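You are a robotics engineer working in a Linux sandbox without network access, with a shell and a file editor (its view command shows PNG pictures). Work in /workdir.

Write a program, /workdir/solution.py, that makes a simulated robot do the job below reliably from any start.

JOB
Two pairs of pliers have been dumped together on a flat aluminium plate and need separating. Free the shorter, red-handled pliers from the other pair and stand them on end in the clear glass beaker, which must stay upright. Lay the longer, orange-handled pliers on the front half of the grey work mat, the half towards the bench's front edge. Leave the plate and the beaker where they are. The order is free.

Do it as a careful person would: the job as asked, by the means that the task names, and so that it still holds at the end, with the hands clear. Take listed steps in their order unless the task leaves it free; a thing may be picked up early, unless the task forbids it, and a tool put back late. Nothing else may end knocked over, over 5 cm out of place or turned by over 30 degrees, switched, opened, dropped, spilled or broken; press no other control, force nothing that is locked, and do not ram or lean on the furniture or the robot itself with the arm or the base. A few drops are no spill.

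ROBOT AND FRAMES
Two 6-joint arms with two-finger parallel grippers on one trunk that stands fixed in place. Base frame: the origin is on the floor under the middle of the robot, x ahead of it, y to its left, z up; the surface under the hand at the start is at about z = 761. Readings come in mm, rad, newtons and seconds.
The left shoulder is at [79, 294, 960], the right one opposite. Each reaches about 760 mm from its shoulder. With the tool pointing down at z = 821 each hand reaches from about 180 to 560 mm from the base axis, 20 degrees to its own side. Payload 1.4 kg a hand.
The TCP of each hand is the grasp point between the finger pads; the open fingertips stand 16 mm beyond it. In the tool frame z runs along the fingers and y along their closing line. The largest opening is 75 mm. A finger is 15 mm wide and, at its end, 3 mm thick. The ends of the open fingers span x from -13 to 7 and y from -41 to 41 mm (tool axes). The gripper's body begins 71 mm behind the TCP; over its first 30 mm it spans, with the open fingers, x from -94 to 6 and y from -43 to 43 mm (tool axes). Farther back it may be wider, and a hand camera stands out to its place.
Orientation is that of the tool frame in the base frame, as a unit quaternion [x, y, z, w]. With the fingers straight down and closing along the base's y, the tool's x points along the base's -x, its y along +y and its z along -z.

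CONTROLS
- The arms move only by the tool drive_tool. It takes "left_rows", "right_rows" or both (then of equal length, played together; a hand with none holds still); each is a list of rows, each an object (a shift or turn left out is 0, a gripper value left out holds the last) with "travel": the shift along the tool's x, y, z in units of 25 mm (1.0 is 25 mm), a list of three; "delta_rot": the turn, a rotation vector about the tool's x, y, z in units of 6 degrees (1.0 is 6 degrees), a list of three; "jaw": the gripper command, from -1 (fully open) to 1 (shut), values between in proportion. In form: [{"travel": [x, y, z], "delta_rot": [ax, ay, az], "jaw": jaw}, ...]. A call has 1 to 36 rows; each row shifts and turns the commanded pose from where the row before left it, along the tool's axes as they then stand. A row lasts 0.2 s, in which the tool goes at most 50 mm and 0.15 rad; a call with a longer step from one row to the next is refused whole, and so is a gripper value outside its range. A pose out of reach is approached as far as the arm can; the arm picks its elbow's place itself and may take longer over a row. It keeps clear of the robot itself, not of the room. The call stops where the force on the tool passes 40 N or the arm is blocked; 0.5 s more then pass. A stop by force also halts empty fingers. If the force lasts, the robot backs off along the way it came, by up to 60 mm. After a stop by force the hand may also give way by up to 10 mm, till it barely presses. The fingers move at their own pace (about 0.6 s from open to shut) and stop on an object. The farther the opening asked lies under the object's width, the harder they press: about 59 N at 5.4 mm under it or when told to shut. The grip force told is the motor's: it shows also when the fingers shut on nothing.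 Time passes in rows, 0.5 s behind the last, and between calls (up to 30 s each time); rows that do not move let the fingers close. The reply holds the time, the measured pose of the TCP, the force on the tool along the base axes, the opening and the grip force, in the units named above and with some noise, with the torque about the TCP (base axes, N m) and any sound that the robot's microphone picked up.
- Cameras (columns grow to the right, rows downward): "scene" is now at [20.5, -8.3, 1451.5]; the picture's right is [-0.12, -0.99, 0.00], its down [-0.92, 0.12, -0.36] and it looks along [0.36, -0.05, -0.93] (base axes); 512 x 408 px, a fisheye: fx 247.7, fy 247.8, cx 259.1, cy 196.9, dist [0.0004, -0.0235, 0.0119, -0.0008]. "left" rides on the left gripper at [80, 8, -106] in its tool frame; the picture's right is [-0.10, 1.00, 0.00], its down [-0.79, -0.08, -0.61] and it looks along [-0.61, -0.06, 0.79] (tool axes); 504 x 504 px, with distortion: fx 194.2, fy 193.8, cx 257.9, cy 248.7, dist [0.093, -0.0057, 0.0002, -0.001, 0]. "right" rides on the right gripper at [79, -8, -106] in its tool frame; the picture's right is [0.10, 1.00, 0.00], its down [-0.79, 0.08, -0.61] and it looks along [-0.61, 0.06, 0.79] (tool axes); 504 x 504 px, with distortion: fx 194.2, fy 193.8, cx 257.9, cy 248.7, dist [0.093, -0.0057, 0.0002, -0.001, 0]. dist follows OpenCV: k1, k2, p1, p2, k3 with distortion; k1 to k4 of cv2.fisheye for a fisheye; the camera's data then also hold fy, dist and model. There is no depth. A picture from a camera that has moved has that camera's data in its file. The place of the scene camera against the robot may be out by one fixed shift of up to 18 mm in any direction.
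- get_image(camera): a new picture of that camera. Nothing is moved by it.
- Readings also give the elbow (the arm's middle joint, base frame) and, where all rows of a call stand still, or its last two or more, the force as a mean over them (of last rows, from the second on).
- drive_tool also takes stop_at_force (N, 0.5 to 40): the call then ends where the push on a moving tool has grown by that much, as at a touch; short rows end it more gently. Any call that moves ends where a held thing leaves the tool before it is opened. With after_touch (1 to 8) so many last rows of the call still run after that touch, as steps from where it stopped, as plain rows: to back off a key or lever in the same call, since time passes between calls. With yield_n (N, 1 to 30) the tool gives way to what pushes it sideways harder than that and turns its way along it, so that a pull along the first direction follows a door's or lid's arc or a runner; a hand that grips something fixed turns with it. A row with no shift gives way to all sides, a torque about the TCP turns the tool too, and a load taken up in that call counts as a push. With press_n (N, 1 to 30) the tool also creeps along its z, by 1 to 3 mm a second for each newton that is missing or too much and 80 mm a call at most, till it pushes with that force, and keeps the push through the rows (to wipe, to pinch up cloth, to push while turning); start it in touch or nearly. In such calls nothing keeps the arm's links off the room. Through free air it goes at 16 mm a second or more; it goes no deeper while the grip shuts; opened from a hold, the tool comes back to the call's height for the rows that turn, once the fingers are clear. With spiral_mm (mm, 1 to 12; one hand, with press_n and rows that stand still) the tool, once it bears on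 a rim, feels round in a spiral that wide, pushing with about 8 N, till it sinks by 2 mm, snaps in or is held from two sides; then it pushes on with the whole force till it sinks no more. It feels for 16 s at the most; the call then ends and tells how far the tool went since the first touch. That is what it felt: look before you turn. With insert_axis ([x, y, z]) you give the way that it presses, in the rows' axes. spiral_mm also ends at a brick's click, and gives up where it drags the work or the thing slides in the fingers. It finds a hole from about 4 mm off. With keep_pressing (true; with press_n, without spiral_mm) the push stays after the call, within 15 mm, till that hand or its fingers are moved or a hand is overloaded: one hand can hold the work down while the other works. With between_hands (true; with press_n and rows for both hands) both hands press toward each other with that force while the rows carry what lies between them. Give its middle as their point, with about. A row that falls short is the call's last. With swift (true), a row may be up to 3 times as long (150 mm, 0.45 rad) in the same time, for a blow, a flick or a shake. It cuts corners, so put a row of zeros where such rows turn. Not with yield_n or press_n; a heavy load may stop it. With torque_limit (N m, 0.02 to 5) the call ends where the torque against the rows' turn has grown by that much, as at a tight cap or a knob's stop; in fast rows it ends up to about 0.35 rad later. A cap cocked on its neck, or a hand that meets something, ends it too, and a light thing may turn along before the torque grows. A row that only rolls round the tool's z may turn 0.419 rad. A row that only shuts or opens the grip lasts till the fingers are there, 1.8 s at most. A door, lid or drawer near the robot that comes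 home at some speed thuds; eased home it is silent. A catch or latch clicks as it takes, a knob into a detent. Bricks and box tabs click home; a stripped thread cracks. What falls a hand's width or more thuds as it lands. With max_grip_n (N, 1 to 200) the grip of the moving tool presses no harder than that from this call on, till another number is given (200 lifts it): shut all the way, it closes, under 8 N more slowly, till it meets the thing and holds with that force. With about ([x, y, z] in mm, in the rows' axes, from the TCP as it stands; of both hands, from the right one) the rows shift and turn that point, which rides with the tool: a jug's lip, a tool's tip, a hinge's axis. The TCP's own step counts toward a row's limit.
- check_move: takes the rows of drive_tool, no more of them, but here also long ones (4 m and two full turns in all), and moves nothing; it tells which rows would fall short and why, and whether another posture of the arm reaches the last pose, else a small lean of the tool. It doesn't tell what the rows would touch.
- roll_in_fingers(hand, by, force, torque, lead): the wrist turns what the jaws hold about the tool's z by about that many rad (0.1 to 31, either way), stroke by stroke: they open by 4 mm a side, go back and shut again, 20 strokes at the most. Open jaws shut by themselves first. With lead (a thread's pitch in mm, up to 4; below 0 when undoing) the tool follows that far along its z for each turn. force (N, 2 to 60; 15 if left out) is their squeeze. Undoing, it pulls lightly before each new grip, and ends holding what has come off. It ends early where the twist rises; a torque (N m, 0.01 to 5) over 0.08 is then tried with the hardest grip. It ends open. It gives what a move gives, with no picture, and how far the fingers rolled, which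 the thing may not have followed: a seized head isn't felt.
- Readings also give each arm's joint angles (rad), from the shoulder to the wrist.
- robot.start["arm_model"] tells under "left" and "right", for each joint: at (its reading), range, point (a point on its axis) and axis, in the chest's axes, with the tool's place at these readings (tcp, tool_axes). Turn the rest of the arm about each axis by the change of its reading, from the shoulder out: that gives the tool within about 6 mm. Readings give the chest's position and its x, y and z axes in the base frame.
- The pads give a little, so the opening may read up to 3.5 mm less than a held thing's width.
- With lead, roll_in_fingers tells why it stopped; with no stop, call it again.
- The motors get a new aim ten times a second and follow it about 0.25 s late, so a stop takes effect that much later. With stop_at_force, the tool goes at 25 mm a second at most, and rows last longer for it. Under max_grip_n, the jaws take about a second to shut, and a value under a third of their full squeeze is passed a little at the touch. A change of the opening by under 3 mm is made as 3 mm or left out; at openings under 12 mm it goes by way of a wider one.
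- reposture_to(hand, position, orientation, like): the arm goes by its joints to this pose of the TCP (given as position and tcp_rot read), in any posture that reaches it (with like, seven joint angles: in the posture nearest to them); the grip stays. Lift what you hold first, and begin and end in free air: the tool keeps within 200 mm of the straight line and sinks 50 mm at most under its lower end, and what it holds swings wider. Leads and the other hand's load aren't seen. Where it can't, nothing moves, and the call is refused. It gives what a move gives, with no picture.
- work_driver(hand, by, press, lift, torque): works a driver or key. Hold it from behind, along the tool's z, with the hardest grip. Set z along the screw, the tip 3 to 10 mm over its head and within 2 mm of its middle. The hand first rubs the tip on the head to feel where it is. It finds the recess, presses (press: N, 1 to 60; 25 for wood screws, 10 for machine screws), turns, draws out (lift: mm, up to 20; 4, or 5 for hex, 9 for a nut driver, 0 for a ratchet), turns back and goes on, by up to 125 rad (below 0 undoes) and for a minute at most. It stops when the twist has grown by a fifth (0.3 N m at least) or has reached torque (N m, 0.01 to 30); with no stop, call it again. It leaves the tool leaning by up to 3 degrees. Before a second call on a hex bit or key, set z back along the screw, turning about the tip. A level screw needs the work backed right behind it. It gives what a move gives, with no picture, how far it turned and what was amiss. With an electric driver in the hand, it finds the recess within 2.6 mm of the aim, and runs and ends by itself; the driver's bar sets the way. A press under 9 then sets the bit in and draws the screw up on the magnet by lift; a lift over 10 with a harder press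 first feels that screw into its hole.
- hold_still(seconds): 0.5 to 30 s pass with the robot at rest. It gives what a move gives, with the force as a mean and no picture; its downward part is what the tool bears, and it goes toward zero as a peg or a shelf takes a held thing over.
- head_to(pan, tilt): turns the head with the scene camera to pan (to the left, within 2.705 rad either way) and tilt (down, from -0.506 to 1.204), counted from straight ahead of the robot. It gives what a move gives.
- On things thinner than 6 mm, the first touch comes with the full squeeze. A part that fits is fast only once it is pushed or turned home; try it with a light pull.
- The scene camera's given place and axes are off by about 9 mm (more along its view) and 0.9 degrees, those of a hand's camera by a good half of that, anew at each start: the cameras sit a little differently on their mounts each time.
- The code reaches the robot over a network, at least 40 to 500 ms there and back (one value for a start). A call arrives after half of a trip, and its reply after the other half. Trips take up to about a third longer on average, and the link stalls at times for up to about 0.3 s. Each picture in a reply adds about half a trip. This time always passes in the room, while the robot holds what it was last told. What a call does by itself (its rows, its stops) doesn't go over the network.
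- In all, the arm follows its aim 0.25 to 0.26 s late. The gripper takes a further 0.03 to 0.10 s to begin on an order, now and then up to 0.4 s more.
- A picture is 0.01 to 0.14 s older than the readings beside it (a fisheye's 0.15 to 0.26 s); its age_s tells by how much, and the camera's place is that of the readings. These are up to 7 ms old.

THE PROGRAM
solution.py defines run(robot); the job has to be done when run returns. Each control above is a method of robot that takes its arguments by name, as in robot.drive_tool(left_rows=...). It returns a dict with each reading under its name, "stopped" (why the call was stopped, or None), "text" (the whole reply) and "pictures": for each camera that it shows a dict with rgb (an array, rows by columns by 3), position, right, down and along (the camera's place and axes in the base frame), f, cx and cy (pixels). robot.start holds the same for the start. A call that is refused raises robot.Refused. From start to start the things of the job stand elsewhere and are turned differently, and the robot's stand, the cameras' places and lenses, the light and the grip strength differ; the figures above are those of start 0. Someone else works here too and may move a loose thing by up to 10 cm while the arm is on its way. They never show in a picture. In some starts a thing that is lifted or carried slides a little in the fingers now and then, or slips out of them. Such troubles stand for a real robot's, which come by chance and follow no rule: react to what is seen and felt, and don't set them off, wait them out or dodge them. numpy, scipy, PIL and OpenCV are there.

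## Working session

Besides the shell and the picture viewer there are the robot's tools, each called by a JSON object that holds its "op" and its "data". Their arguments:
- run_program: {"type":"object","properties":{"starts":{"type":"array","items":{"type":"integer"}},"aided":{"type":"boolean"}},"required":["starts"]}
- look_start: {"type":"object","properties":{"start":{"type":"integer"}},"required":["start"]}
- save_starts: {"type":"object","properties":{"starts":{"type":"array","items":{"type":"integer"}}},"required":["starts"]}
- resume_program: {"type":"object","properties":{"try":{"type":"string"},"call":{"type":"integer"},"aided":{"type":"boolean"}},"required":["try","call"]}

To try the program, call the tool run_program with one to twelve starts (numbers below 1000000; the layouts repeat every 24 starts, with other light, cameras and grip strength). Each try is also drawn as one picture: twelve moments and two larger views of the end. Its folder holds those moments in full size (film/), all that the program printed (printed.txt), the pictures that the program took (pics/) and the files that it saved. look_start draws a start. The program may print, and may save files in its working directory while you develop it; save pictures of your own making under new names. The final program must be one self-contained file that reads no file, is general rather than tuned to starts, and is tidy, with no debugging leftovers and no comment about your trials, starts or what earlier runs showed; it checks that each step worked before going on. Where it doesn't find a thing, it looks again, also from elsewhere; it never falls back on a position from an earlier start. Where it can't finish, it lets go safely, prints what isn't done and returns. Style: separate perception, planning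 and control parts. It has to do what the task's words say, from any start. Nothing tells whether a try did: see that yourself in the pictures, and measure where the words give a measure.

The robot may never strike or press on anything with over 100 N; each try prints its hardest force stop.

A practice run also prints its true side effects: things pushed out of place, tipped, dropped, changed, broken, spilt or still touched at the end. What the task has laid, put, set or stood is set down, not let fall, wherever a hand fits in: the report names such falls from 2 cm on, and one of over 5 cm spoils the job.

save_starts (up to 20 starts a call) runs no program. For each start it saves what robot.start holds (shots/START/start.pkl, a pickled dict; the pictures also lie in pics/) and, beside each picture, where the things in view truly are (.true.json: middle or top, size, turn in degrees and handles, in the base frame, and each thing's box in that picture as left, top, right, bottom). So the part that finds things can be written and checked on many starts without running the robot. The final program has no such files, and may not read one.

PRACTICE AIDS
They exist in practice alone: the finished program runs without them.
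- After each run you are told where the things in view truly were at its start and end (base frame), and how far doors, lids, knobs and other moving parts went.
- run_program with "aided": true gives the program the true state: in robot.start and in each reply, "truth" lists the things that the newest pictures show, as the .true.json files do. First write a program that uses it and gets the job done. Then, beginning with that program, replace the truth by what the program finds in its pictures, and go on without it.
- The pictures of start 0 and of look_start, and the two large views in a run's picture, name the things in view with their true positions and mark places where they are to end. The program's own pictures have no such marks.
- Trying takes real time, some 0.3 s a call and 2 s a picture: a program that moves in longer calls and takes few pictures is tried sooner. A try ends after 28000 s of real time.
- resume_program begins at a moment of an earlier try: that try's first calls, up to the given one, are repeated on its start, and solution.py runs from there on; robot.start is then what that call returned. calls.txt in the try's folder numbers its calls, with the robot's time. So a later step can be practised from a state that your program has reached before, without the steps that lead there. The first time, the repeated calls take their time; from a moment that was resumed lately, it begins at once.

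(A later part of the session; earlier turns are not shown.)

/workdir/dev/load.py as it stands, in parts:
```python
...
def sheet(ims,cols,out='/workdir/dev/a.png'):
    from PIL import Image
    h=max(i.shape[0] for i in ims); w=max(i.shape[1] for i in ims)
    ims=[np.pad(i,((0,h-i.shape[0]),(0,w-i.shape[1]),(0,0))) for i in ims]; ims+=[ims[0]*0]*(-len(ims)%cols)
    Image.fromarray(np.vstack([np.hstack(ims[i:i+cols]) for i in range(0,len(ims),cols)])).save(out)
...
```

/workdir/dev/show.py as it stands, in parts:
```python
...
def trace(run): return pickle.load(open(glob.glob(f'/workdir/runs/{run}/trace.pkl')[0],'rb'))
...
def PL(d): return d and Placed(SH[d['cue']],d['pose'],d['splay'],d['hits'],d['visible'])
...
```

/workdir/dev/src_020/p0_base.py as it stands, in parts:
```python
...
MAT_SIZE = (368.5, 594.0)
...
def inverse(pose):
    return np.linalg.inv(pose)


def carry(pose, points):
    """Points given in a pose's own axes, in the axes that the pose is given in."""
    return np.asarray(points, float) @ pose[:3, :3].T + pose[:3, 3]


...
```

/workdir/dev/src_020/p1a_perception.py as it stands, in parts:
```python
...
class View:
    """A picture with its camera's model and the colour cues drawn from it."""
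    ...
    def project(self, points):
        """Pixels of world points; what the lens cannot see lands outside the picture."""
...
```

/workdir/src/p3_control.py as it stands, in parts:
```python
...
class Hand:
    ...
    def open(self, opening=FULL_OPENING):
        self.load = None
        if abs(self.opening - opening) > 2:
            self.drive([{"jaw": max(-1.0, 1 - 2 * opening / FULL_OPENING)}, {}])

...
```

{"op": "run_program", "data": {"starts": [24,25,26,27,28,29,30,31,32,33,34,35]}}

```text
start 24: the program ran to its end; ended at 276 s after 173 calls; force stops 0; side effects: none; picture: runs/021_start24/film.png
truly, at the start (base frame, mm): pliers middle [320.0, 85.0, 789.0], turned -91.0 degrees; beaker top [352.0, -191.0, 765.0], turned -6.0 degrees; water pump pliers middle [320.0, 79.0, 777.0], turned -90.0 degrees; grey work mat top [530.0, 215.0, 762.0], turned -90.0 degrees; lab beaker middle [350.0, -191.0, 808.0], turned -6.0 degrees; big fan flashlight button middle [490.0, 238.0, 910.0], slid to -0.0 (shut 0.0, open 1.0); nail brush middle [460.0, -135.0, 778.0], turned -85.0 degrees; big fan flashlight middle [523.0, 228.0, 882.0], turned 73.0 degrees; aluminium cooling plate middle [320.0, 80.0, 765.0], turned -90.0 degrees; solder spool middle [491.0, -246.0, 782.0], turned -60.0 degrees; cotton swab middle [495.0, -45.0, 764.0], turned -10.0 degrees; cotton swab middle [542.0, -144.0, 763.0], turned 4.0 degrees; cotton swab middle [546.0, -122.0, 763.0], turned -3.0 degrees; led board middle [550.0, -35.0, 764.0], turned -90.0 degrees; big fan flashlight tail cap middle [524.0, 228.0, 772.0], turned 73.0 degrees; fine tweezers arm middle [584.0, -54.0, 765.0], turned to -0.0 degrees (shut 0.0, open 2.0)
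truly, at the end (base frame, mm): pliers middle [360.0, -181.0, 848.0], turned -78.0 degrees; beaker top [354.0, -194.0, 765.0], turned -7.0 degrees; water pump pliers middle [480.0, 109.0, 770.0], turned -83.0 degrees; grey work mat top [530.0, 215.0, 762.0], turned -90.0 degrees; big fan flashlight middle [523.0, 228.0, 882.0], turned 73.0 degrees; lab beaker middle [352.0, -194.0, 808.0], turned -7.0 degrees; battery pack middle [520.0, 475.0, 816.0], turned 60.0 degrees; battery cell middle [482.0, 556.0, 799.0], turned -90.0 degrees; soldering iron cord middle [493.0, -450.0, 767.0]; alcohol bottle cap middle [475.0, -685.0, 894.0], turned -80.0 degrees; cell rack middle [465.0, 590.0, 776.0], turned -90.0 degrees; solder spool middle [491.0, -246.0, 782.0], turned -60.0 degrees; soldering iron middle [594.0, -330.0, 807.0], turned 0.0 degrees; big fan flashlight tail cap middle [524.0, 228.0, 772.0], turned 73.0 degrees; alcohol bottle middle [475.0, -685.0, 830.0], turned -80.0 degrees; solder station heat dial middle [579.0, -511.0, 795.0], turned to -120.0 degrees (shut -120.0, open 120.0)
truly, parts that move: big fan flashlight button slides from 0 (shut) to 1 (open) mm: -0 at the start, -0 to -0 on the way, -0 at the end; fine tweezers arm turns from 0 (shut) to 2 (open) degrees: -0 at the start, -0 to -0 on the way, -0 at the end; big fan flashlight cooling fan turns from 0 (shut) to 360 (open) degrees: -0 at the start, -0 to -0 on the way, -0 at the end; solder station heat dial turns from -120 (shut) to 120 (open) degrees: -120 at the start, -120 to -120 on the way, -120 at the end
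38 Setback: the red pliers have slipped out of the fingers.
79 Setback: the red pliers have slipped out of the fingers.
T 275

start 25: the program ran to its end; ended at 222 s after 149 calls; force stops 0; side effects: none; picture: runs/021_start25/film.png
truly, at the start (base frame, mm): pliers middle [420.0, 35.0, 789.0], turned -91.0 degrees; beaker top [321.0, -173.0, 765.0], turned 106.0 degrees; water pump pliers middle [420.0, 29.0, 777.0], turned -90.0 degrees; grey work mat top [630.0, 165.0, 762.0], turned -90.0 degrees; lab beaker middle [321.0, -175.0, 808.0], turned 106.0 degrees; aluminium cooling plate middle [420.0, 30.0, 765.0], turned -90.0 degrees; big fan flashlight button middle [590.0, 188.0, 910.0], slid to -0.0 (shut 0.0, open 1.0); nail brush middle [560.0, -185.0, 778.0], turned -85.0 degrees; big fan flashlight middle [623.0, 178.0, 882.0], turned 73.0 degrees; cotton swab middle [595.0, -95.0, 764.0], turned -10.0 degrees; big fan flashlight tail cap middle [624.0, 178.0, 772.0], turned 73.0 degrees; solder spool middle [591.0, -296.0, 782.0], turned -60.0 degrees; cotton swab middle [646.0, -172.0, 763.0], turned -3.0 degrees; cotton swab middle [642.0, -194.0, 763.0], turned 4.0 degrees; led board middle [650.0, -85.0, 764.0], turned -90.0 degrees; fine tweezers arm middle [684.0, -104.0, 765.0], turned to -0.0 degrees (shut 0.0, open 2.0)
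truly, at the end (base frame, mm): pliers middle [333.0, -165.0, 850.0], turned -100.0 degrees; beaker top [322.0, -177.0, 765.0], turned 106.0 degrees; water pump pliers middle [571.0, 206.0, 770.0], turned -93.0 degrees; grey work mat top [630.0, 165.0, 762.0], turned -90.0 degrees; lab beaker middle [323.0, -179.0, 808.0], turned 106.0 degrees; battery cell middle [582.0, 506.0, 799.0], turned -90.0 degrees; cell rack middle [565.0, 540.0, 776.0], turned -90.0 degrees; battery pack middle [620.0, 425.0, 816.0], turned 60.0 degrees; battery cell middle [582.0, 574.0, 799.0], turned -20.0 degrees; solder spool middle [591.0, -296.0, 782.0], turned -60.0 degrees; soldering iron cord middle [593.0, -500.0, 767.0]; big fan flashlight middle [623.0, 178.0, 882.0], turned 73.0 degrees
truly, parts that move: big fan flashlight button slides from 0 (shut) to 1 (open) mm: -0 at the start, -0 to -0 on the way, -0 at the end; fine tweezers arm turns from 0 (shut) to 2 (open) degrees: -0 at the start, -0 to -0 on the way, -0 at the end; big fan flashlight cooling fan turns from 0 (shut) to 360 (open) degrees: -0 at the start, -0 to -0 on the way, -0 at the end
56 Setback: the beaker's rim is not before the pliers.
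87 Setback: the beaker's rim is not before the pliers.
T 222

start 26: the program ran to its end; ended at 149 s after 104 calls; force stops 0; side effects: none; picture: runs/021_start26/film.png
truly, at the start (base frame, mm): pliers middle [320.0, 135.0, 789.0], turned -91.0 degrees; beaker top [383.0, -226.0, 765.0], turned 64.0 degrees; water pump pliers middle [320.0, 129.0, 777.0], turned -90.0 degrees; grey work mat top [530.0, 265.0, 762.0], turned -90.0 degrees; aluminium cooling plate middle [320.0, 130.0, 765.0], turned -90.0 degrees; big fan flashlight button middle [490.0, 288.0, 910.0], slid to -0.0 (shut 0.0, open 1.0); lab beaker middle [382.0, -228.0, 808.0], turned 64.0 degrees; big fan flashlight middle [523.0, 278.0, 882.0], turned 73.0 degrees; nail brush middle [460.0, -85.0, 778.0], turned -85.0 degrees; solder spool middle [491.0, -196.0, 782.0], turned -60.0 degrees; cotton swab middle [495.0, 5.0, 764.0], turned -10.0 degrees; big fan flashlight tail cap middle [524.0, 278.0, 772.0], turned 73.0 degrees; cotton swab middle [542.0, -94.0, 763.0], turned 4.0 degrees; cotton swab middle [546.0, -72.0, 763.0], turned -3.0 degrees; led board middle [550.0, 15.0, 764.0], turned -90.0 degrees; fine tweezers arm middle [584.0, -4.0, 765.0], turned to -0.0 degrees (shut 0.0, open 2.0)
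truly, at the end (base frame, mm): pliers middle [393.0, -217.0, 850.0], turned -101.0 degrees; beaker top [384.0, -229.0, 765.0], turned 64.0 degrees; water pump pliers middle [472.0, 204.0, 770.0], turned 92.0 degrees; grey work mat top [530.0, 265.0, 762.0], turned -90.0 degrees; big fan flashlight middle [523.0, 278.0, 882.0], turned 73.0 degrees; lab beaker middle [383.0, -230.0, 808.0], turned 64.0 degrees; alcohol bottle cap middle [475.0, -635.0, 894.0], turned -80.0 degrees; soldering iron cord middle [493.0, -400.0, 767.0]; battery pack middle [520.0, 525.0, 816.0], turned 60.0 degrees; alcohol bottle middle [475.0, -635.0, 830.0], turned -80.0 degrees; battery cell middle [482.0, 606.0, 799.0], turned -90.0 degrees; aluminium cooling plate middle [321.0, 130.0, 765.0], turned -90.0 degrees; big fan flashlight tail cap middle [524.0, 278.0, 772.0], turned 73.0 degrees; cell rack middle [465.0, 640.0, 776.0], turned -90.0 degrees; solder spool middle [491.0, -196.0, 782.0], turned -60.0 degrees; soldering iron middle [594.0, -280.0, 807.0], turned 0.0 degrees
truly, parts that move: big fan flashlight button slides from 0 (shut) to 1 (open) mm: -0 at the start, -0 to -0 on the way, -0 at the end; fine tweezers arm turns from 0 (shut) to 2 (open) degrees: -0 at the start, -0 to -0 on the way, -0 at the end; solder station heat dial turns from -120 (shut) to 120 (open) degrees: -120 at the start, -120 to -120 on the way, -120 at the end; big fan flashlight cooling fan turns from 0 (shut) to 360 (open) degrees: -0 at the start, -0 to -0 on the way, -0 at the end
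T 148

start 27: the program ran to its end; ended at 174 s after 111 calls; force stops 0; side effects: none; picture: runs/021_start27/film.png
truly, at the start (base frame, mm): pliers middle [320.0, 135.0, 789.0], turned -91.0 degrees; beaker top [315.0, -146.0, 765.0], turned 155.0 degrees; water pump pliers middle [320.0, 129.0, 777.0], turned -90.0 degrees; grey work mat top [530.0, 265.0, 762.0], turned -90.0 degrees; lab beaker middle [317.0, -147.0, 808.0], turned 155.0 degrees; big fan flashlight button middle [490.0, 288.0, 910.0], slid to -0.0 (shut 0.0, open 1.0); aluminium cooling plate middle [320.0, 130.0, 765.0], turned -90.0 degrees; big fan flashlight middle [523.0, 278.0, 882.0], turned 73.0 degrees; nail brush middle [460.0, -85.0, 778.0], turned -85.0 degrees; cotton swab middle [495.0, 5.0, 764.0], turned -10.0 degrees; solder spool middle [491.0, -196.0, 782.0], turned -60.0 degrees; cotton swab middle [546.0, -72.0, 763.0], turned -3.0 degrees; cotton swab middle [542.0, -94.0, 763.0], turned 4.0 degrees; big fan flashlight tail cap middle [524.0, 278.0, 772.0], turned 73.0 degrees; led board middle [550.0, 15.0, 764.0], turned -90.0 degrees; fine tweezers arm middle [584.0, -4.0, 765.0], turned to -0.0 degrees (shut 0.0, open 2.0)
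truly, at the end (base frame, mm): pliers middle [327.0, -137.0, 850.0], turned -103.0 degrees; beaker top [316.0, -149.0, 765.0], turned 155.0 degrees; water pump pliers middle [466.0, 209.0, 770.0], turned 93.0 degrees; grey work mat top [530.0, 265.0, 762.0], turned -90.0 degrees; big fan flashlight middle [523.0, 278.0, 882.0], turned 73.0 degrees; alcohol bottle cap middle [475.0, -635.0, 894.0], turned -80.0 degrees; lab beaker middle [317.0, -150.0, 808.0], turned 155.0 degrees; soldering iron cord middle [493.0, -400.0, 767.0]; battery pack middle [520.0, 525.0, 816.0], turned 60.0 degrees; battery cell middle [482.0, 606.0, 799.0], turned -90.0 degrees; alcohol bottle middle [475.0, -635.0, 830.0], turned -80.0 degrees; aluminium cooling plate middle [321.0, 130.0, 765.0], turned -90.0 degrees; cell rack middle [465.0, 640.0, 776.0], turned -90.0 degrees; big fan flashlight tail cap middle [524.0, 278.0, 772.0], turned 73.0 degrees; solder spool middle [491.0, -196.0, 782.0], turned -60.0 degrees; soldering iron middle [594.0, -280.0, 807.0], turned 0.0 degrees
truly, parts that move: big fan flashlight button slides from 0 (shut) to 1 (open) mm: -0 at the start, -0 to -0 on the way, -0 at the end; fine tweezers arm turns from 0 (shut) to 2 (open) degrees: -0 at the start, -0 to -0 on the way, -0 at the end; solder station heat dial turns from -120 (shut) to 120 (open) degrees: -120 at the start, -120 to -120 on the way, -120 at the end; big fan flashlight cooling fan turns from 0 (shut) to 360 (open) degrees: -0 at the start, -0 to -0 on the way, -0 at the end
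T 173

start 28: the program ran to its end; ended at 240 s after 153 calls; force stops 0; side effects: none; picture: runs/021_start28/film.png
truly, at the start (base frame, mm): pliers middle [370.0, 35.0, 789.0], turned -91.0 degrees; beaker top [412.0, -258.0, 765.0], turned -101.0 degrees; water pump pliers middle [370.0, 29.0, 777.0], turned -90.0 degrees; grey work mat top [580.0, 165.0, 762.0], turned -90.0 degrees; lab beaker middle [412.0, -256.0, 808.0], turned -101.0 degrees; aluminium cooling plate middle [370.0, 30.0, 765.0], turned -90.0 degrees; big fan flashlight button middle [540.0, 188.0, 910.0], slid to -0.0 (shut 0.0, open 1.0); nail brush middle [510.0, -185.0, 778.0], turned -85.0 degrees; big fan flashlight middle [573.0, 178.0, 882.0], turned 73.0 degrees; solder spool middle [541.0, -296.0, 782.0], turned -60.0 degrees; cotton swab middle [545.0, -95.0, 764.0], turned -10.0 degrees; cotton swab middle [592.0, -194.0, 763.0], turned 4.0 degrees; cotton swab middle [596.0, -172.0, 763.0], turned -3.0 degrees; big fan flashlight tail cap middle [574.0, 178.0, 772.0], turned 73.0 degrees; led board middle [600.0, -85.0, 764.0], turned -90.0 degrees; soldering iron middle [644.0, -380.0, 807.0], turned 0.0 degrees
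truly, at the end (base frame, mm): pliers middle [418.0, -246.0, 849.0], turned -94.0 degrees; beaker top [413.0, -259.0, 765.0], turned -101.0 degrees; water pump pliers middle [512.0, 211.0, 770.0], turned -92.0 degrees; grey work mat top [580.0, 165.0, 762.0], turned -90.0 degrees; lab beaker middle [413.0, -257.0, 808.0], turned -101.0 degrees; battery cell middle [532.0, 506.0, 799.0], turned -90.0 degrees; battery pack middle [570.0, 425.0, 816.0], turned 60.0 degrees; cell rack middle [515.0, 540.0, 776.0], turned -90.0 degrees; battery cell middle [532.0, 574.0, 799.0], turned -20.0 degrees; solder spool middle [541.0, -296.0, 782.0], turned -60.0 degrees; big fan flashlight middle [573.0, 178.0, 882.0], turned 73.0 degrees; soldering iron cord middle [543.0, -500.0, 767.0]; nail brush middle [510.0, -185.0, 778.0], turned -85.0 degrees; soldering iron middle [644.0, -380.0, 807.0], turned 0.0 degrees
truly, parts that move: big fan flashlight button slides from 0 (shut) to 1 (open) mm: -0 at the start, -0 to -0 on the way, -0 at the end; fine tweezers arm turns from 0 (shut) to 2 (open) degrees: -0 at the start, -0 to -0 on the way, -0 at the end; charger go key slides from 0 (shut) to 2 (open) mm: -0 at the start, -0 to -0 on the way, -0 at the end; big fan flashlight cooling fan turns from 0 (shut) to 360 (open) degrees: -0 at the start, -0 to -0 on the way, -0 at the end; charger lid turns from 0 (shut) to 105 (open) degrees: -0 at the start, -0 to -0 on the way, -0 at the end
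96 Setback: the orange pliers are not where they were.
T 240

start 29: the program ran to its end; ended at 222 s after 154 calls; force stops 0; side effects: none; picture: runs/021_start29/film.png
truly, at the start (base frame, mm): pliers middle [370.0, 85.0, 789.0], turned -91.0 degrees; beaker top [338.0, -135.0, 765.0], turned 69.0 degrees; water pump pliers middle [370.0, 79.0, 777.0], turned -90.0 degrees; grey work mat top [580.0, 215.0, 762.0], turned -90.0 degrees; lab beaker middle [337.0, -137.0, 808.0], turned 69.0 degrees; aluminium cooling plate middle [370.0, 80.0, 765.0], turned -90.0 degrees; nail brush middle [510.0, -135.0, 778.0], turned -85.0 degrees; big fan flashlight button middle [540.0, 238.0, 910.0], slid to -0.0 (shut 0.0, open 1.0); big fan flashlight middle [573.0, 228.0, 882.0], turned 73.0 degrees; cotton swab middle [545.0, -45.0, 764.0], turned -10.0 degrees; solder spool middle [541.0, -246.0, 782.0], turned -60.0 degrees; cotton swab middle [592.0, -144.0, 763.0], turned 4.0 degrees; cotton swab middle [596.0, -122.0, 763.0], turned -3.0 degrees; led board middle [600.0, -35.0, 764.0], turned -90.0 degrees; big fan flashlight tail cap middle [574.0, 228.0, 772.0], turned 73.0 degrees; fine tweezers arm middle [634.0, -54.0, 765.0], turned to -0.0 degrees (shut 0.0, open 2.0)
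truly, at the end (base frame, mm): pliers middle [351.0, -130.0, 850.0], turned -141.0 degrees; beaker top [338.0, -136.0, 765.0], turned 69.0 degrees; water pump pliers middle [535.0, 103.0, 770.0], turned -79.0 degrees; grey work mat top [580.0, 215.0, 762.0], turned -90.0 degrees; lab beaker middle [338.0, -138.0, 808.0], turned 69.0 degrees; big fan flashlight middle [573.0, 228.0, 882.0], turned 73.0 degrees; battery pack middle [570.0, 475.0, 816.0], turned 60.0 degrees; battery cell middle [532.0, 556.0, 799.0], turned -90.0 degrees; soldering iron cord middle [543.0, -450.0, 767.0]; cell rack middle [515.0, 590.0, 776.0], turned -90.0 degrees; solder spool middle [541.0, -246.0, 782.0], turned -60.0 degrees; battery cell middle [532.0, 624.0, 799.0], turned -20.0 degrees; aluminium cooling plate middle [371.0, 80.0, 765.0], turned -90.0 degrees; soldering iron middle [644.0, -330.0, 807.0], turned 0.0 degrees; alcohol bottle middle [525.0, -685.0, 830.0], turned -80.0 degrees; big fan flashlight tail cap middle [574.0, 228.0, 772.0], turned 73.0 degrees
truly, parts that move: big fan flashlight button slides from 0 (shut) to 1 (open) mm: -0 at the start, -0 to -0 on the way, -0 at the end; fine tweezers arm turns from 0 (shut) to 2 (open) degrees: -0 at the start, -0 to -0 on the way, -0 at the end; big fan flashlight cooling fan turns from 0 (shut) to 360 (open) degrees: -0 at the start, -0 to -0 on the way, -0 at the end
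97 Setback: the orange pliers are not where they were.
T 222

start 30: the program ran to its end; ended at 190 s after 132 calls; force stops 0; side effects: none; picture: runs/021_start30/film.png
truly, at the start (base frame, mm): pliers middle [370.0, 85.0, 789.0], turned -91.0 degrees; beaker top [293.0, -127.0, 765.0], turned -137.0 degrees; water pump pliers middle [370.0, 79.0, 777.0], turned -90.0 degrees; grey work mat top [580.0, 215.0, 762.0], turned -90.0 degrees; lab beaker middle [294.0, -126.0, 808.0], turned -137.0 degrees; aluminium cooling plate middle [370.0, 80.0, 765.0], turned -90.0 degrees; nail brush middle [510.0, -135.0, 778.0], turned -85.0 degrees; big fan flashlight button middle [540.0, 238.0, 910.0], slid to -0.0 (shut 0.0, open 1.0); big fan flashlight middle [573.0, 228.0, 882.0], turned 73.0 degrees; cotton swab middle [545.0, -45.0, 764.0], turned -10.0 degrees; solder spool middle [541.0, -246.0, 782.0], turned -60.0 degrees; cotton swab middle [592.0, -144.0, 763.0], turned 4.0 degrees; cotton swab middle [596.0, -122.0, 763.0], turned -3.0 degrees; led board middle [600.0, -35.0, 764.0], turned -90.0 degrees; fine tweezers arm middle [634.0, -54.0, 765.0], turned to -0.0 degrees (shut 0.0, open 2.0); big fan flashlight tail cap middle [574.0, 228.0, 772.0], turned 73.0 degrees
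truly, at the end (base frame, mm): pliers middle [306.0, -127.0, 849.0], turned -169.0 degrees; beaker top [293.0, -127.0, 765.0], turned -137.0 degrees; water pump pliers middle [518.0, 153.0, 770.0], turned 93.0 degrees; grey work mat top [580.0, 215.0, 762.0], turned -90.0 degrees; lab beaker middle [294.0, -126.0, 808.0], turned -137.0 degrees; big fan flashlight middle [573.0, 228.0, 882.0], turned 73.0 degrees; battery pack middle [570.0, 475.0, 816.0], turned 60.0 degrees; battery cell middle [532.0, 556.0, 799.0], turned -90.0 degrees; soldering iron cord middle [543.0, -450.0, 767.0]; alcohol bottle cap middle [525.0, -685.0, 894.0], turned -80.0 degrees; cell rack middle [515.0, 590.0, 776.0], turned -90.0 degrees; solder spool middle [541.0, -246.0, 782.0], turned -60.0 degrees; battery cell middle [532.0, 624.0, 799.0], turned -20.0 degrees; alcohol bottle middle [525.0, -685.0, 830.0], turned -80.0 degrees; soldering iron middle [644.0, -330.0, 807.0], turned 0.0 degrees; aluminium cooling plate middle [371.0, 80.0, 765.0], turned -90.0 degrees
truly, parts that move: big fan flashlight button slides from 0 (shut) to 1 (open) mm: -0 at the start, -0 to -0 on the way, -0 at the end; fine tweezers arm turns from 0 (shut) to 2 (open) degrees: -0 at the start, -0 to -0 on the way, -0 at the end; big fan flashlight cooling fan turns from 0 (shut) to 360 (open) degrees: -0 at the start, -0 to -0 on the way, -0 at the end
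32 Setback: the red pliers have slipped out of the fingers.
T 189

start 31: the program ran to its end; ended at 320 s after 219 calls; force stops 0; side effects: none; picture: runs/021_start31/film.png
truly, at the start (base frame, mm): pliers middle [320.0, 35.0, 789.0], turned -91.0 degrees; beaker top [271.0, -194.0, 765.0], turned -42.0 degrees; water pump pliers middle [320.0, 29.0, 777.0], turned -90.0 degrees; grey work mat top [530.0, 165.0, 762.0], turned -90.0 degrees; big fan flashlight button middle [490.0, 188.0, 910.0], slid to -0.0 (shut 0.0, open 1.0); aluminium cooling plate middle [320.0, 30.0, 765.0], turned -90.0 degrees; lab beaker middle [270.0, -193.0, 808.0], turned -42.0 degrees; big fan flashlight middle [523.0, 178.0, 882.0], turned 73.0 degrees; big fan flashlight tail cap middle [524.0, 178.0, 772.0], turned 73.0 degrees; nail brush middle [460.0, -185.0, 778.0], turned -85.0 degrees; solder spool middle [491.0, -296.0, 782.0], turned -60.0 degrees; cotton swab middle [495.0, -95.0, 764.0], turned -10.0 degrees; cotton swab middle [542.0, -194.0, 763.0], turned 4.0 degrees; led board middle [550.0, -85.0, 764.0], turned -90.0 degrees; cotton swab middle [546.0, -172.0, 763.0], turned -3.0 degrees; fine tweezers arm middle [584.0, -104.0, 765.0], turned to -0.0 degrees (shut 0.0, open 2.0)
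truly, at the end (base frame, mm): pliers middle [285.0, -194.0, 849.0], turned 147.0 degrees; water pump pliers middle [463.0, 309.0, 770.0], turned 93.0 degrees; grey work mat top [530.0, 165.0, 762.0], turned -90.0 degrees; lab beaker middle [270.0, -193.0, 808.0], turned -42.0 degrees; battery cell middle [482.0, 506.0, 799.0], turned -90.0 degrees; battery pack middle [520.0, 425.0, 816.0], turned 60.0 degrees; cell rack middle [465.0, 540.0, 776.0], turned -90.0 degrees; solder spool middle [491.0, -296.0, 782.0], turned -60.0 degrees; battery cell middle [482.0, 574.0, 799.0], turned -20.0 degrees; big fan flashlight middle [523.0, 178.0, 882.0], turned 73.0 degrees; soldering iron cord middle [493.0, -500.0, 767.0]; soldering iron middle [594.0, -380.0, 807.0], turned 0.0 degrees; nail brush middle [460.0, -185.0, 778.0], turned -85.0 degrees; charger lid middle [588.0, 580.0, 871.0], turned to -0.0 degrees (shut 0.0, open 105.0); soldering iron stand middle [590.0, -380.0, 788.0], turned -90.0 degrees; solder station heat dial middle [579.0, -561.0, 795.0], turned to -120.0 degrees (shut -120.0, open 120.0)
truly, parts that move: big fan flashlight button slides from 0 (shut) to 1 (open) mm: -0 at the start, -0 to -0 on the way, -0 at the end; fine tweezers arm turns from 0 (shut) to 2 (open) degrees: -0 at the start, -0 to -0 on the way, -0 at the end; charger go key slides from 0 (shut) to 2 (open) mm: -0 at the start, -0 to -0 on the way, -0 at the end; charger lid turns from 0 (shut) to 105 (open) degrees: -0 at the start, -0 to -0 on the way, -0 at the end; big fan flashlight cooling fan turns from 0 (shut) to 360 (open) degrees: -0 at the start, -0 to -0 on the way, -0 at the end; solder station heat dial turns from -120 (shut) to 120 (open) degrees: -120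 at the start, -120 to -120 on the way, -120 at the end
36 Setback: the red pliers have slipped out of the fingers.
236 Setback: the orange pliers have slipped out of the fingers.
T 320

start 32: the program ran to its end; ended at 199 s after 116 calls; force stops 0; side effects: none; picture: runs/021_start32/film.png
truly, at the start (base frame, mm): pliers middle [370.0, 35.0, 789.0], turned -91.0 degrees; beaker top [381.0, -206.0, 765.0], turned 113.0 degrees; water pump pliers middle [370.0, 29.0, 777.0], turned -90.0 degrees; grey work mat top [580.0, 165.0, 762.0], turned -90.0 degrees; aluminium cooling plate middle [370.0, 30.0, 765.0], turned -90.0 degrees; lab beaker middle [382.0, -208.0, 808.0], turned 113.0 degrees; big fan flashlight button middle [540.0, 188.0, 910.0], slid to -0.0 (shut 0.0, open 1.0); big fan flashlight middle [573.0, 178.0, 882.0], turned 73.0 degrees; nail brush middle [510.0, -185.0, 778.0], turned -85.0 degrees; big fan flashlight tail cap middle [574.0, 178.0, 772.0], turned 73.0 degrees; solder spool middle [541.0, -296.0, 782.0], turned -60.0 degrees; cotton swab middle [545.0, -95.0, 764.0], turned -10.0 degrees; cotton swab middle [592.0, -194.0, 763.0], turned 4.0 degrees; cotton swab middle [596.0, -172.0, 763.0], turned -3.0 degrees; battery pack middle [570.0, 425.0, 816.0], turned 60.0 degrees; led board middle [600.0, -85.0, 764.0], turned -90.0 degrees
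truly, at the end (base frame, mm): pliers middle [392.0, -201.0, 849.0], turned -128.0 degrees; beaker top [381.0, -208.0, 765.0], turned 113.0 degrees; water pump pliers middle [533.0, 51.0, 770.0], turned -83.0 degrees; grey work mat top [580.0, 165.0, 762.0], turned -90.0 degrees; lab beaker middle [382.0, -209.0, 808.0], turned 113.0 degrees; battery cell middle [532.0, 506.0, 799.0], turned -90.0 degrees; battery pack middle [570.0, 425.0, 816.0], turned 60.0 degrees; cell rack middle [515.0, 540.0, 776.0], turned -90.0 degrees; solder spool middle [541.0, -296.0, 782.0], turned -60.0 degrees; battery cell middle [532.0, 574.0, 799.0], turned -20.0 degrees; big fan flashlight middle [573.0, 178.0, 882.0], turned 73.0 degrees; soldering iron cord middle [543.0, -500.0, 767.0]; nail brush middle [510.0, -185.0, 778.0], turned -85.0 degrees; soldering iron middle [644.0, -380.0, 807.0], turned 0.0 degrees; charger lid middle [638.0, 580.0, 871.0], turned to -0.0 degrees (shut 0.0, open 105.0)
truly, parts that move: big fan flashlight button slides from 0 (shut) to 1 (open) mm: -0 at the start, -0 to -0 on the way, -0 at the end; charger go key slides from 0 (shut) to 2 (open) mm: -0 at the start, -0 to -0 on the way, -0 at the end; fine tweezers arm turns from 0 (shut) to 2 (open) degrees: -0 at the start, -0 to -0 on the way, -0 at the end; charger lid turns from 0 (shut) to 105 (open) degrees: -0 at the start, -0 to -0 on the way, -0 at the end
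T 199

start 33: the program ran to its end; ended at 175 s after 110 calls; force stops 0; side effects: none; picture: runs/021_start33/film.png
truly, at the start (base frame, mm): pliers middle [370.0, 135.0, 789.0], turned -91.0 degrees; beaker top [305.0, -120.0, 765.0], turned -64.0 degrees; water pump pliers middle [370.0, 129.0, 777.0], turned -90.0 degrees; grey work mat top [580.0, 265.0, 762.0], turned -90.0 degrees; lab beaker middle [304.0, -118.0, 808.0], turned -64.0 degrees; aluminium cooling plate middle [370.0, 130.0, 765.0], turned -90.0 degrees; big fan flashlight button middle [540.0, 288.0, 910.0], slid to -0.0 (shut 0.0, open 1.0); big fan flashlight middle [573.0, 278.0, 882.0], turned 73.0 degrees; nail brush middle [510.0, -85.0, 778.0], turned -85.0 degrees; solder spool middle [541.0, -196.0, 782.0], turned -60.0 degrees; big fan flashlight tail cap middle [574.0, 278.0, 772.0], turned 73.0 degrees; cotton swab middle [545.0, 5.0, 764.0], turned -10.0 degrees; cotton swab middle [592.0, -94.0, 763.0], turned 4.0 degrees; cotton swab middle [596.0, -72.0, 763.0], turned -3.0 degrees; led board middle [600.0, 15.0, 764.0], turned -90.0 degrees; soldering iron middle [644.0, -280.0, 807.0], turned 0.0 degrees
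truly, at the end (base frame, mm): pliers middle [318.0, -113.0, 850.0], turned -120.0 degrees; beaker top [305.0, -121.0, 765.0], turned -65.0 degrees; water pump pliers middle [514.0, 168.0, 770.0], turned 93.0 degrees; grey work mat top [580.0, 265.0, 762.0], turned -90.0 degrees; big fan flashlight middle [573.0, 278.0, 882.0], turned 73.0 degrees; lab beaker middle [304.0, -119.0, 808.0], turned -65.0 degrees; alcohol bottle cap middle [525.0, -635.0, 894.0], turned -80.0 degrees; soldering iron cord middle [543.0, -400.0, 767.0]; aluminium cooling plate middle [371.0, 130.0, 765.0], turned -90.0 degrees; battery pack middle [570.0, 525.0, 816.0], turned 60.0 degrees; alcohol bottle middle [525.0, -635.0, 830.0], turned -80.0 degrees; battery cell middle [532.0, 606.0, 799.0], turned -90.0 degrees; solder spool middle [541.0, -196.0, 782.0], turned -60.0 degrees; big fan flashlight tail cap middle [574.0, 278.0, 772.0], turned 73.0 degrees; cell rack middle [515.0, 640.0, 776.0], turned -90.0 degrees; soldering iron middle [644.0, -280.0, 807.0], turned 0.0 degrees
truly, parts that move: big fan flashlight button slides from 0 (shut) to 1 (open) mm: -0 at the start, -0 to -0 on the way, -0 at the end; solder station heat dial turns from -120 (shut) to 120 (open) degrees: -120 at the start, -120 to -120 on the way, -120 at the end; fine tweezers arm turns from 0 (shut) to 2 (open) degrees: -0 at the start, -0 to -0 on the way, -0 at the end; big fan flashlight cooling fan turns from 0 (shut) to 360 (open) degrees: -0 at the start, -0 to -0 on the way, -0 at the end
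T 174

start 34: the program ran to its end; ended at 312 s after 180 calls; force stops 0; side effects: none; picture: runs/021_start34/film.png
truly, at the start (base frame, mm): pliers middle [370.0, 85.0, 789.0], turned -91.0 degrees; beaker top [400.0, -258.0, 765.0], turned -70.0 degrees; water pump pliers middle [370.0, 79.0, 777.0], turned -90.0 degrees; grey work mat top [580.0, 215.0, 762.0], turned -90.0 degrees; lab beaker middle [399.0, -256.0, 808.0], turned -70.0 degrees; nail brush middle [510.0, -135.0, 778.0], turned -85.0 degrees; aluminium cooling plate middle [370.0, 80.0, 765.0], turned -90.0 degrees; cotton swab middle [545.0, -45.0, 764.0], turned -10.0 degrees; solder spool middle [541.0, -246.0, 782.0], turned -60.0 degrees; big fan flashlight button middle [540.0, 238.0, 910.0], slid to -0.0 (shut 0.0, open 1.0); cotton swab middle [592.0, -144.0, 763.0], turned 4.0 degrees; cotton swab middle [596.0, -122.0, 763.0], turned -3.0 degrees; led board middle [600.0, -35.0, 764.0], turned -90.0 degrees; big fan flashlight middle [573.0, 228.0, 882.0], turned 73.0 degrees; fine tweezers arm middle [634.0, -54.0, 765.0], turned to -0.0 degrees (shut 0.0, open 2.0); fine tweezers middle [643.0, -49.0, 763.0], turned 28.0 degrees
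truly, at the end (base frame, mm): pliers middle [407.0, -246.0, 849.0], turned -97.0 degrees; beaker top [400.0, -258.0, 765.0], turned -70.0 degrees; water pump pliers middle [517.0, 282.0, 770.0], turned -92.0 degrees; grey work mat top [580.0, 215.0, 762.0], turned -90.0 degrees; lab beaker middle [399.0, -256.0, 808.0], turned -70.0 degrees; big fan flashlight middle [573.0, 228.0, 882.0], turned 73.0 degrees; battery pack middle [570.0, 475.0, 816.0], turned 60.0 degrees; battery cell middle [532.0, 556.0, 799.0], turned -90.0 degrees; soldering iron cord middle [543.0, -450.0, 767.0]; alcohol bottle cap middle [525.0, -685.0, 894.0], turned -80.0 degrees; cell rack middle [515.0, 590.0, 776.0], turned -90.0 degrees; battery cell middle [532.0, 624.0, 799.0], turned -20.0 degrees; solder spool middle [541.0, -246.0, 782.0], turned -60.0 degrees; alcohol bottle middle [525.0, -685.0, 830.0], turned -80.0 degrees; soldering iron middle [644.0, -330.0, 807.0], turned 0.0 degrees; aluminium cooling plate middle [371.0, 80.0, 765.0], turned -90.0 degrees
truly, parts that move: big fan flashlight button slides from 0 (shut) to 1 (open) mm: -0 at the start, -0 to -0 on the way, -0 at the end; fine tweezers arm turns from 0 (shut) to 2 (open) degrees: -0 at the start, -0 to -0 on the way, -0 at the end; big fan flashlight cooling fan turns from 0 (shut) to 360 (open) degrees: -0 at the start, -0 to -0 on the way, -0 at the end; charger lid turns from 0 (shut) to 105 (open) degrees: -0 at the start, -0 to -0 on the way, -0 at the end; black tweezers arm turns from 0 (shut) to 4 (open) degrees: -0 at the start, -0 to -0 on the way, -0 at the end
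117 Setback: the orange pliers are not where they were.
220 Setback: the orange pliers have slipped out of the fingers.
T 311

start 35: the program ran to its end; ended at 192 s after 136 calls; force stops 0; side effects: none; picture: runs/021_start35/film.png
truly, at the start (base frame, mm): pliers middle [420.0, 135.0, 789.0], turned -91.0 degrees; beaker top [446.0, -98.0, 765.0], turned -114.0 degrees; water pump pliers middle [420.0, 129.0, 777.0], turned -90.0 degrees; grey work mat top [630.0, 265.0, 762.0], turned -90.0 degrees; lab beaker middle [447.0, -96.0, 808.0], turned -114.0 degrees; aluminium cooling plate middle [420.0, 130.0, 765.0], turned -90.0 degrees; big fan flashlight button middle [590.0, 288.0, 910.0], slid to -0.0 (shut 0.0, open 1.0); big fan flashlight middle [623.0, 278.0, 882.0], turned 73.0 degrees; nail brush middle [560.0, -85.0, 778.0], turned -85.0 degrees; big fan flashlight tail cap middle [624.0, 278.0, 772.0], turned 73.0 degrees; cotton swab middle [595.0, 5.0, 764.0], turned -10.0 degrees; solder spool middle [591.0, -196.0, 782.0], turned -60.0 degrees; led board middle [650.0, 15.0, 764.0], turned -90.0 degrees
truly, at the end (base frame, mm): pliers middle [457.0, -89.0, 849.0], turned -98.0 degrees; beaker top [449.0, -102.0, 765.0], turned -115.0 degrees; water pump pliers middle [579.0, 167.0, 770.0], turned 97.0 degrees; grey work mat top [630.0, 265.0, 762.0], turned -90.0 degrees; big fan flashlight middle [623.0, 278.0, 882.0], turned 73.0 degrees; alcohol bottle cap middle [575.0, -635.0, 894.0], turned -80.0 degrees; aluminium cooling plate middle [421.0, 130.0, 765.0], turned -90.0 degrees; soldering iron cord middle [593.0, -400.0, 767.0]; lab beaker middle [450.0, -101.0, 808.0], turned -115.0 degrees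; battery pack middle [620.0, 525.0, 816.0], turned 60.0 degrees; alcohol bottle middle [575.0, -635.0, 830.0], turned -80.0 degrees; battery cell middle [582.0, 606.0, 799.0], turned -90.0 degrees
truly, parts that move: big fan flashlight button slides from 0 (shut) to 1 (open) mm: -0 at the start, -0 to -0 on the way, -0 at the end; fine tweezers arm turns from 0 (shut) to 2 (open) degrees: -0 at the start, -0 to -0 on the way, -0 at the end; big fan flashlight cooling fan turns from 0 (shut) to 360 (open) degrees: -0 at the start, -0 to -0 on the way, -0 at the end
112 Setback: the orange pliers have slipped out of the fingers.
T 192
```

```bash
cd /workdir; ls runs/021_start31 runs/021_start31/film; sed -n '/STAND/,/stands True/p' runs/021_start25/trace.txt | sed -E 's/ +/ /g' | cut -c1-150 | head -70
```

```text
runs/021_start31:
calls.txt
film
film.png
pics
printed.txt
solution.py
trace.pkl
trace.txt

runs/021_start31/film:
00_0s.png
01_22s.png
02_41s.png
03_68s.png
04_88s.png
05_115s.png
06_132s.png
07_167s.png
08_197s.png
09_244s.png
10_274s.png
11_320s.png
 40.9 STAND 1.02 -105 dip 20
 52.0 sweep left [ 342.7 -90.8 1026. ] lag [ 0.9 7.9 -11.2] 2.7deg
 53.2 move to [ 353.3 -100. 1018.4] left [-0.7 -0.4 1. ] 0.5deg lag [ 0.2 7.6 -10.2]
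 53.2 #9 held 59/68 change [-0. -0.1 0.2] [0.3 0.2 0. ] grip at [ 3.5 -1. 10.9] splay -0.1
 53.2 #9 rim 30/27 [-6.1 8. 8.8] [-0. 1.4 -1.5]
 53.2 #9 tie d [ 2.3 -12.2 -7.1] offset [17.7 1.1 -0.9] twist [-0.4 1.9 0.6]
 55.9 move to [ 350.5 -109.9 996.9] left [-0.4 -0.7 1.3] 0.2deg lag [ -0.4 3.7 -17.3]
 55.9 #10 held 61/68 change [-0.1 0.1 0.3] [-0.2 0.4 -0. ] grip at [ 3.6 -1.1 10.6] splay -0.1
 55.9 #10 rim FAILED 17/24 [4.3 3.6 3.2] [-0. 0.2 -2.2]
 55.9 >>>> Setback: the beaker's rim is not before the pliers.
 57.5 move to [ 352.6 -112.4 1012.7] left [1.2 3.4 5.4] 1.2deg lag [ -1.4 7.1 -11.3]
 59.6 move to [ 358.1 -77.6 1032.2] left [ 0.6 -1.3 0.1] 0.4deg lag [ 0.1 3.4 -19.8]
 68.3 sweep left [ 259.1 412.6 1031.6] lag [ 2.9 1.8 -3.2] 0.6deg
 69.4 #11 SCENE plate [434.5 42.3] rim [ 336.3 -159.5] stands False {'orange': [443, 83, 776, -93, 0, 94]}
 69.4 STAND 1.03 -105 dip 20
 83.4 sweep left [ 344. -89.6 1029.3] lag [ 1.3 7.4 -9.4] 2.7deg
 84.6 move to [ 353.2 -100.7 1018.1] left [-0.7 -0.6 -0.6] 0.5deg lag [ 0.6 6.8 -10. ]
 84.6 #12 held 61/66 change [-0. -0.1 0.2] [0.3 0.2 0.1] grip at [ 3.5 -1. 10.4] splay -0.1
 84.6 #12 rim 29/25 [-6.9 6.2 7.9] [-0. 1.3 -1.3]
 84.6 #12 tie d [ 3.4 -9.7 -6.4] offset [17.8 1.1 -2. ] twist [-0.4 1.6 0.6]
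 87.2 move to [ 350.4 -110.7 996.7] left [-1.2 -0.6 -0.3] 0.2deg lag [ -0.9 3.7 -18.1]
 87.2 #13 held 60/66 change [-0.1 0. 0.3] [-0.2 0.3 -0.1] grip at [ 3.6 -1. 10.1] splay -0.1
 87.2 #13 rim FAILED 16/26 [4. 6.3 4.6] [ 0. -0.3 -2.5]
 87.2 >>>> Setback: the beaker's rim is not before the pliers.
 88.8 move to [ 353.9 -111. 1011.9] left [1.8 3.7 6.3] 1.3deg lag [ -1.3 7.4 -11. ]
 90.9 move to [ 358.3 -78.8 1033.7] left [0.5 0.5 1.3] 0.5deg lag [ -1.5 3.2 -18.9]
 99.7 sweep left [ 260.1 411.3 1031.8] lag [ 3.9 0.5 -3. ] 0.5deg
100.8 #14 SCENE plate [434.4 42.4] rim [ 336.3 -159.4] stands False {'orange': [443, 83, 776, -93, 0, 94]}
100.8 STAND 1.03 -105 dip 21
114.5 sweep left [ 342. -89.6 1028.6] lag [-0.5 7.8 -9.9] 2.8deg
115.8 move to [ 352.9 -101.1 1017.9] left [ 0.9 -1.2 3.6] 0.8deg lag [ 0.4 6.5 -6.2]
115.8 #15 held 61/66 change [-0.1 -0.1 0.3] [0.2 0.4 0.1] grip at [ 3.6 -0.9 9.8] splay -0.1
115.8 #15 rim 33/31 [-7.7 3.6 4.8] [-0. 1.3 -1.6]
115.8 #15 tie d [ 4.1 -8.1 -2.9] offset [18.5 2.7 1.5] twist [-0.3 1.9 0.6]
118.6 move to [ 350.1 -111.1 996.4] left [ 0.3 -0.6 -0.5] 0.4deg lag [ 0.3 1.7 -18.3]
118.6 #16 held 58/66 change [0. 0. 0.1] [-0.1 -0.1 -0.2] grip at [ 3.6 -0.9 9.7] splay -0.1
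118.6 #16 rim 22/24 [4.4 1.3 2.2] [-0. 0.2 -2.8]
118.6 #16 tie d [-5. -8.2 -0. ] offset [13.5 -5.4 1.5] twist [ 0.1 4.6 -0. ]
124.2 move to [ 339.7 -150.3 992.9] left [-0.6 -1.9 0. ] 0.2deg lag [ -1.5 6.4 -16.7]
127.2 move to [ 339.7 -150.3 954.9] left [ 0.3 -1. -0.1] 0.6deg lag [ -2.5 5.1 -12.6]
127.2 #17 held 57/66 change [ 0.1 -0. 0.1] [-0.2 0. -0.1] grip at [ 3.5 -0.9 9.7] splay -0.1
127.2 #17 rim 30/39 [ 2.6 -9.2 -0.4] [0. 1.4 0.8]
127.2 #17 tie d [-5.1 10.6 0.1] offset [8.4 5.2 1.6] twist [-0.4 4.3 1.5]
129.7 move to [ 339.6 -150.3 928. ] left [ 1.9 -1.2 1. ] 0.5deg lag [ -2.2 7.7 -12.9]
129.7 #18 held 60/66 change [ 0. -0. 0.1] [-0. 0.2 -0.1] grip at [ 3.4 -0.9 9.6] splay -0.1
132.0 move to [ 339.6 -150.4 901.1] left [ 0.8 -1. -0. ] 0.3deg lag [-0.5 4. -8.7]
139.5 touch True lowest z 763.8 ypr [ -57.7 88.3 -132.4] lag [-0.7 2.1 -1.5]
139.5 #19 held 49/66 change [ 0.1 -0. 0.1] [ 0.2 -0. -0.1] grip at [ 3.4 -0.9 9.5] splay -0.0
143.1 move to [360.5 -96.3 906.3] left [-0.2 -4.3 -3.5] 0.6deg lag [ 0.4 -3.2 -3.5]
144.7 move to [ 360.2 -100.6 952.9] left [-0.7 3.2 -5.2] 0.9deg lag [-0.3 0. -8.7]
153.9 sweep left [ 258.3 410.9 1035.6] lag [2.1 0.1 0.8] 0.7deg
155.0 standing 60 [ 337.7 -163. ]
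155.0 #20 SCENE plate [434.4 42.5] rim [ 337.7 -163. ] stands True {'orange': [443, 83, 776, -93, 0, 94]}
```

View /workdir/runs/021_start31/film.png

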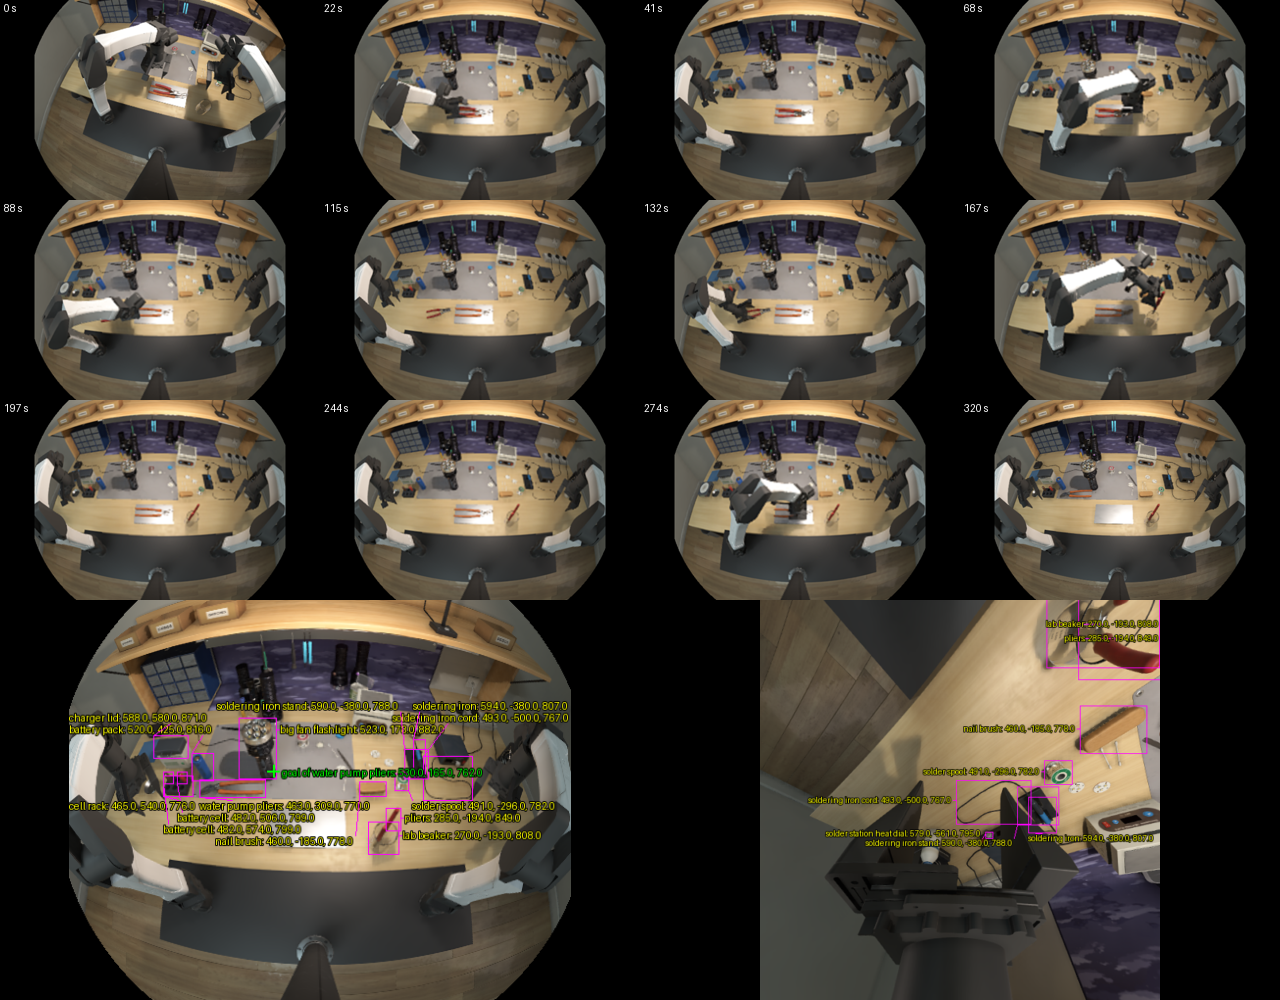

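```bash
cd /workdir/dev && cat > ends.py <<'EOF'
# ends.py RUN : zoomed last scene picture of each start, round the mat's front half
from show import *
ims=[]
for f in sorted(glob.glob(f'/workdir/runs/{sys.argv[1]}_*/trace.pkl'),key=lambda f:int(f.split('start')[1].split('/')[0])):
    L=pickle.load(open(f,'rb'))['log']; e=[e for e in L if e['kind']=='scene' and e['scene']][-1]
    v=View(e['pic']); v.pose=e['pose']; s=e['scene']; mat=s['mat']
    x,y=np.meshgrid(np.arange(40,-460,-1.6),np.arange(330,-560,-1.6),indexing='ij')
    px=v.project(carry(mat,np.stack([x,y,0*x+7],-1))).astype(np.float32)
    im=cv2.remap(v.rgb,px[...,0],px[...,1],cv2.INTER_CUBIC)
    o=[PL(p) for p in s['lying'] if p['cue']=='orange']; t=f.split('start')[1].split('/')[0]
    if o:
        q=carry(inverse(mat),o[0].footprint); t+=' front %.0f back %.0f side %.0f'%(q[:,0].min()+MAT_SIZE[0]/2,-q[:,0].max(),MAT_SIZE[1]/2-np.abs(q[:,1]).max())
    cv2.putText(im,t,(4,im.shape[0]-8),0,.6,(0,0,255),2); ims.append(im)
sheet(ims,3)
EOF
python ends.py 021
```

```text
(no output)
```

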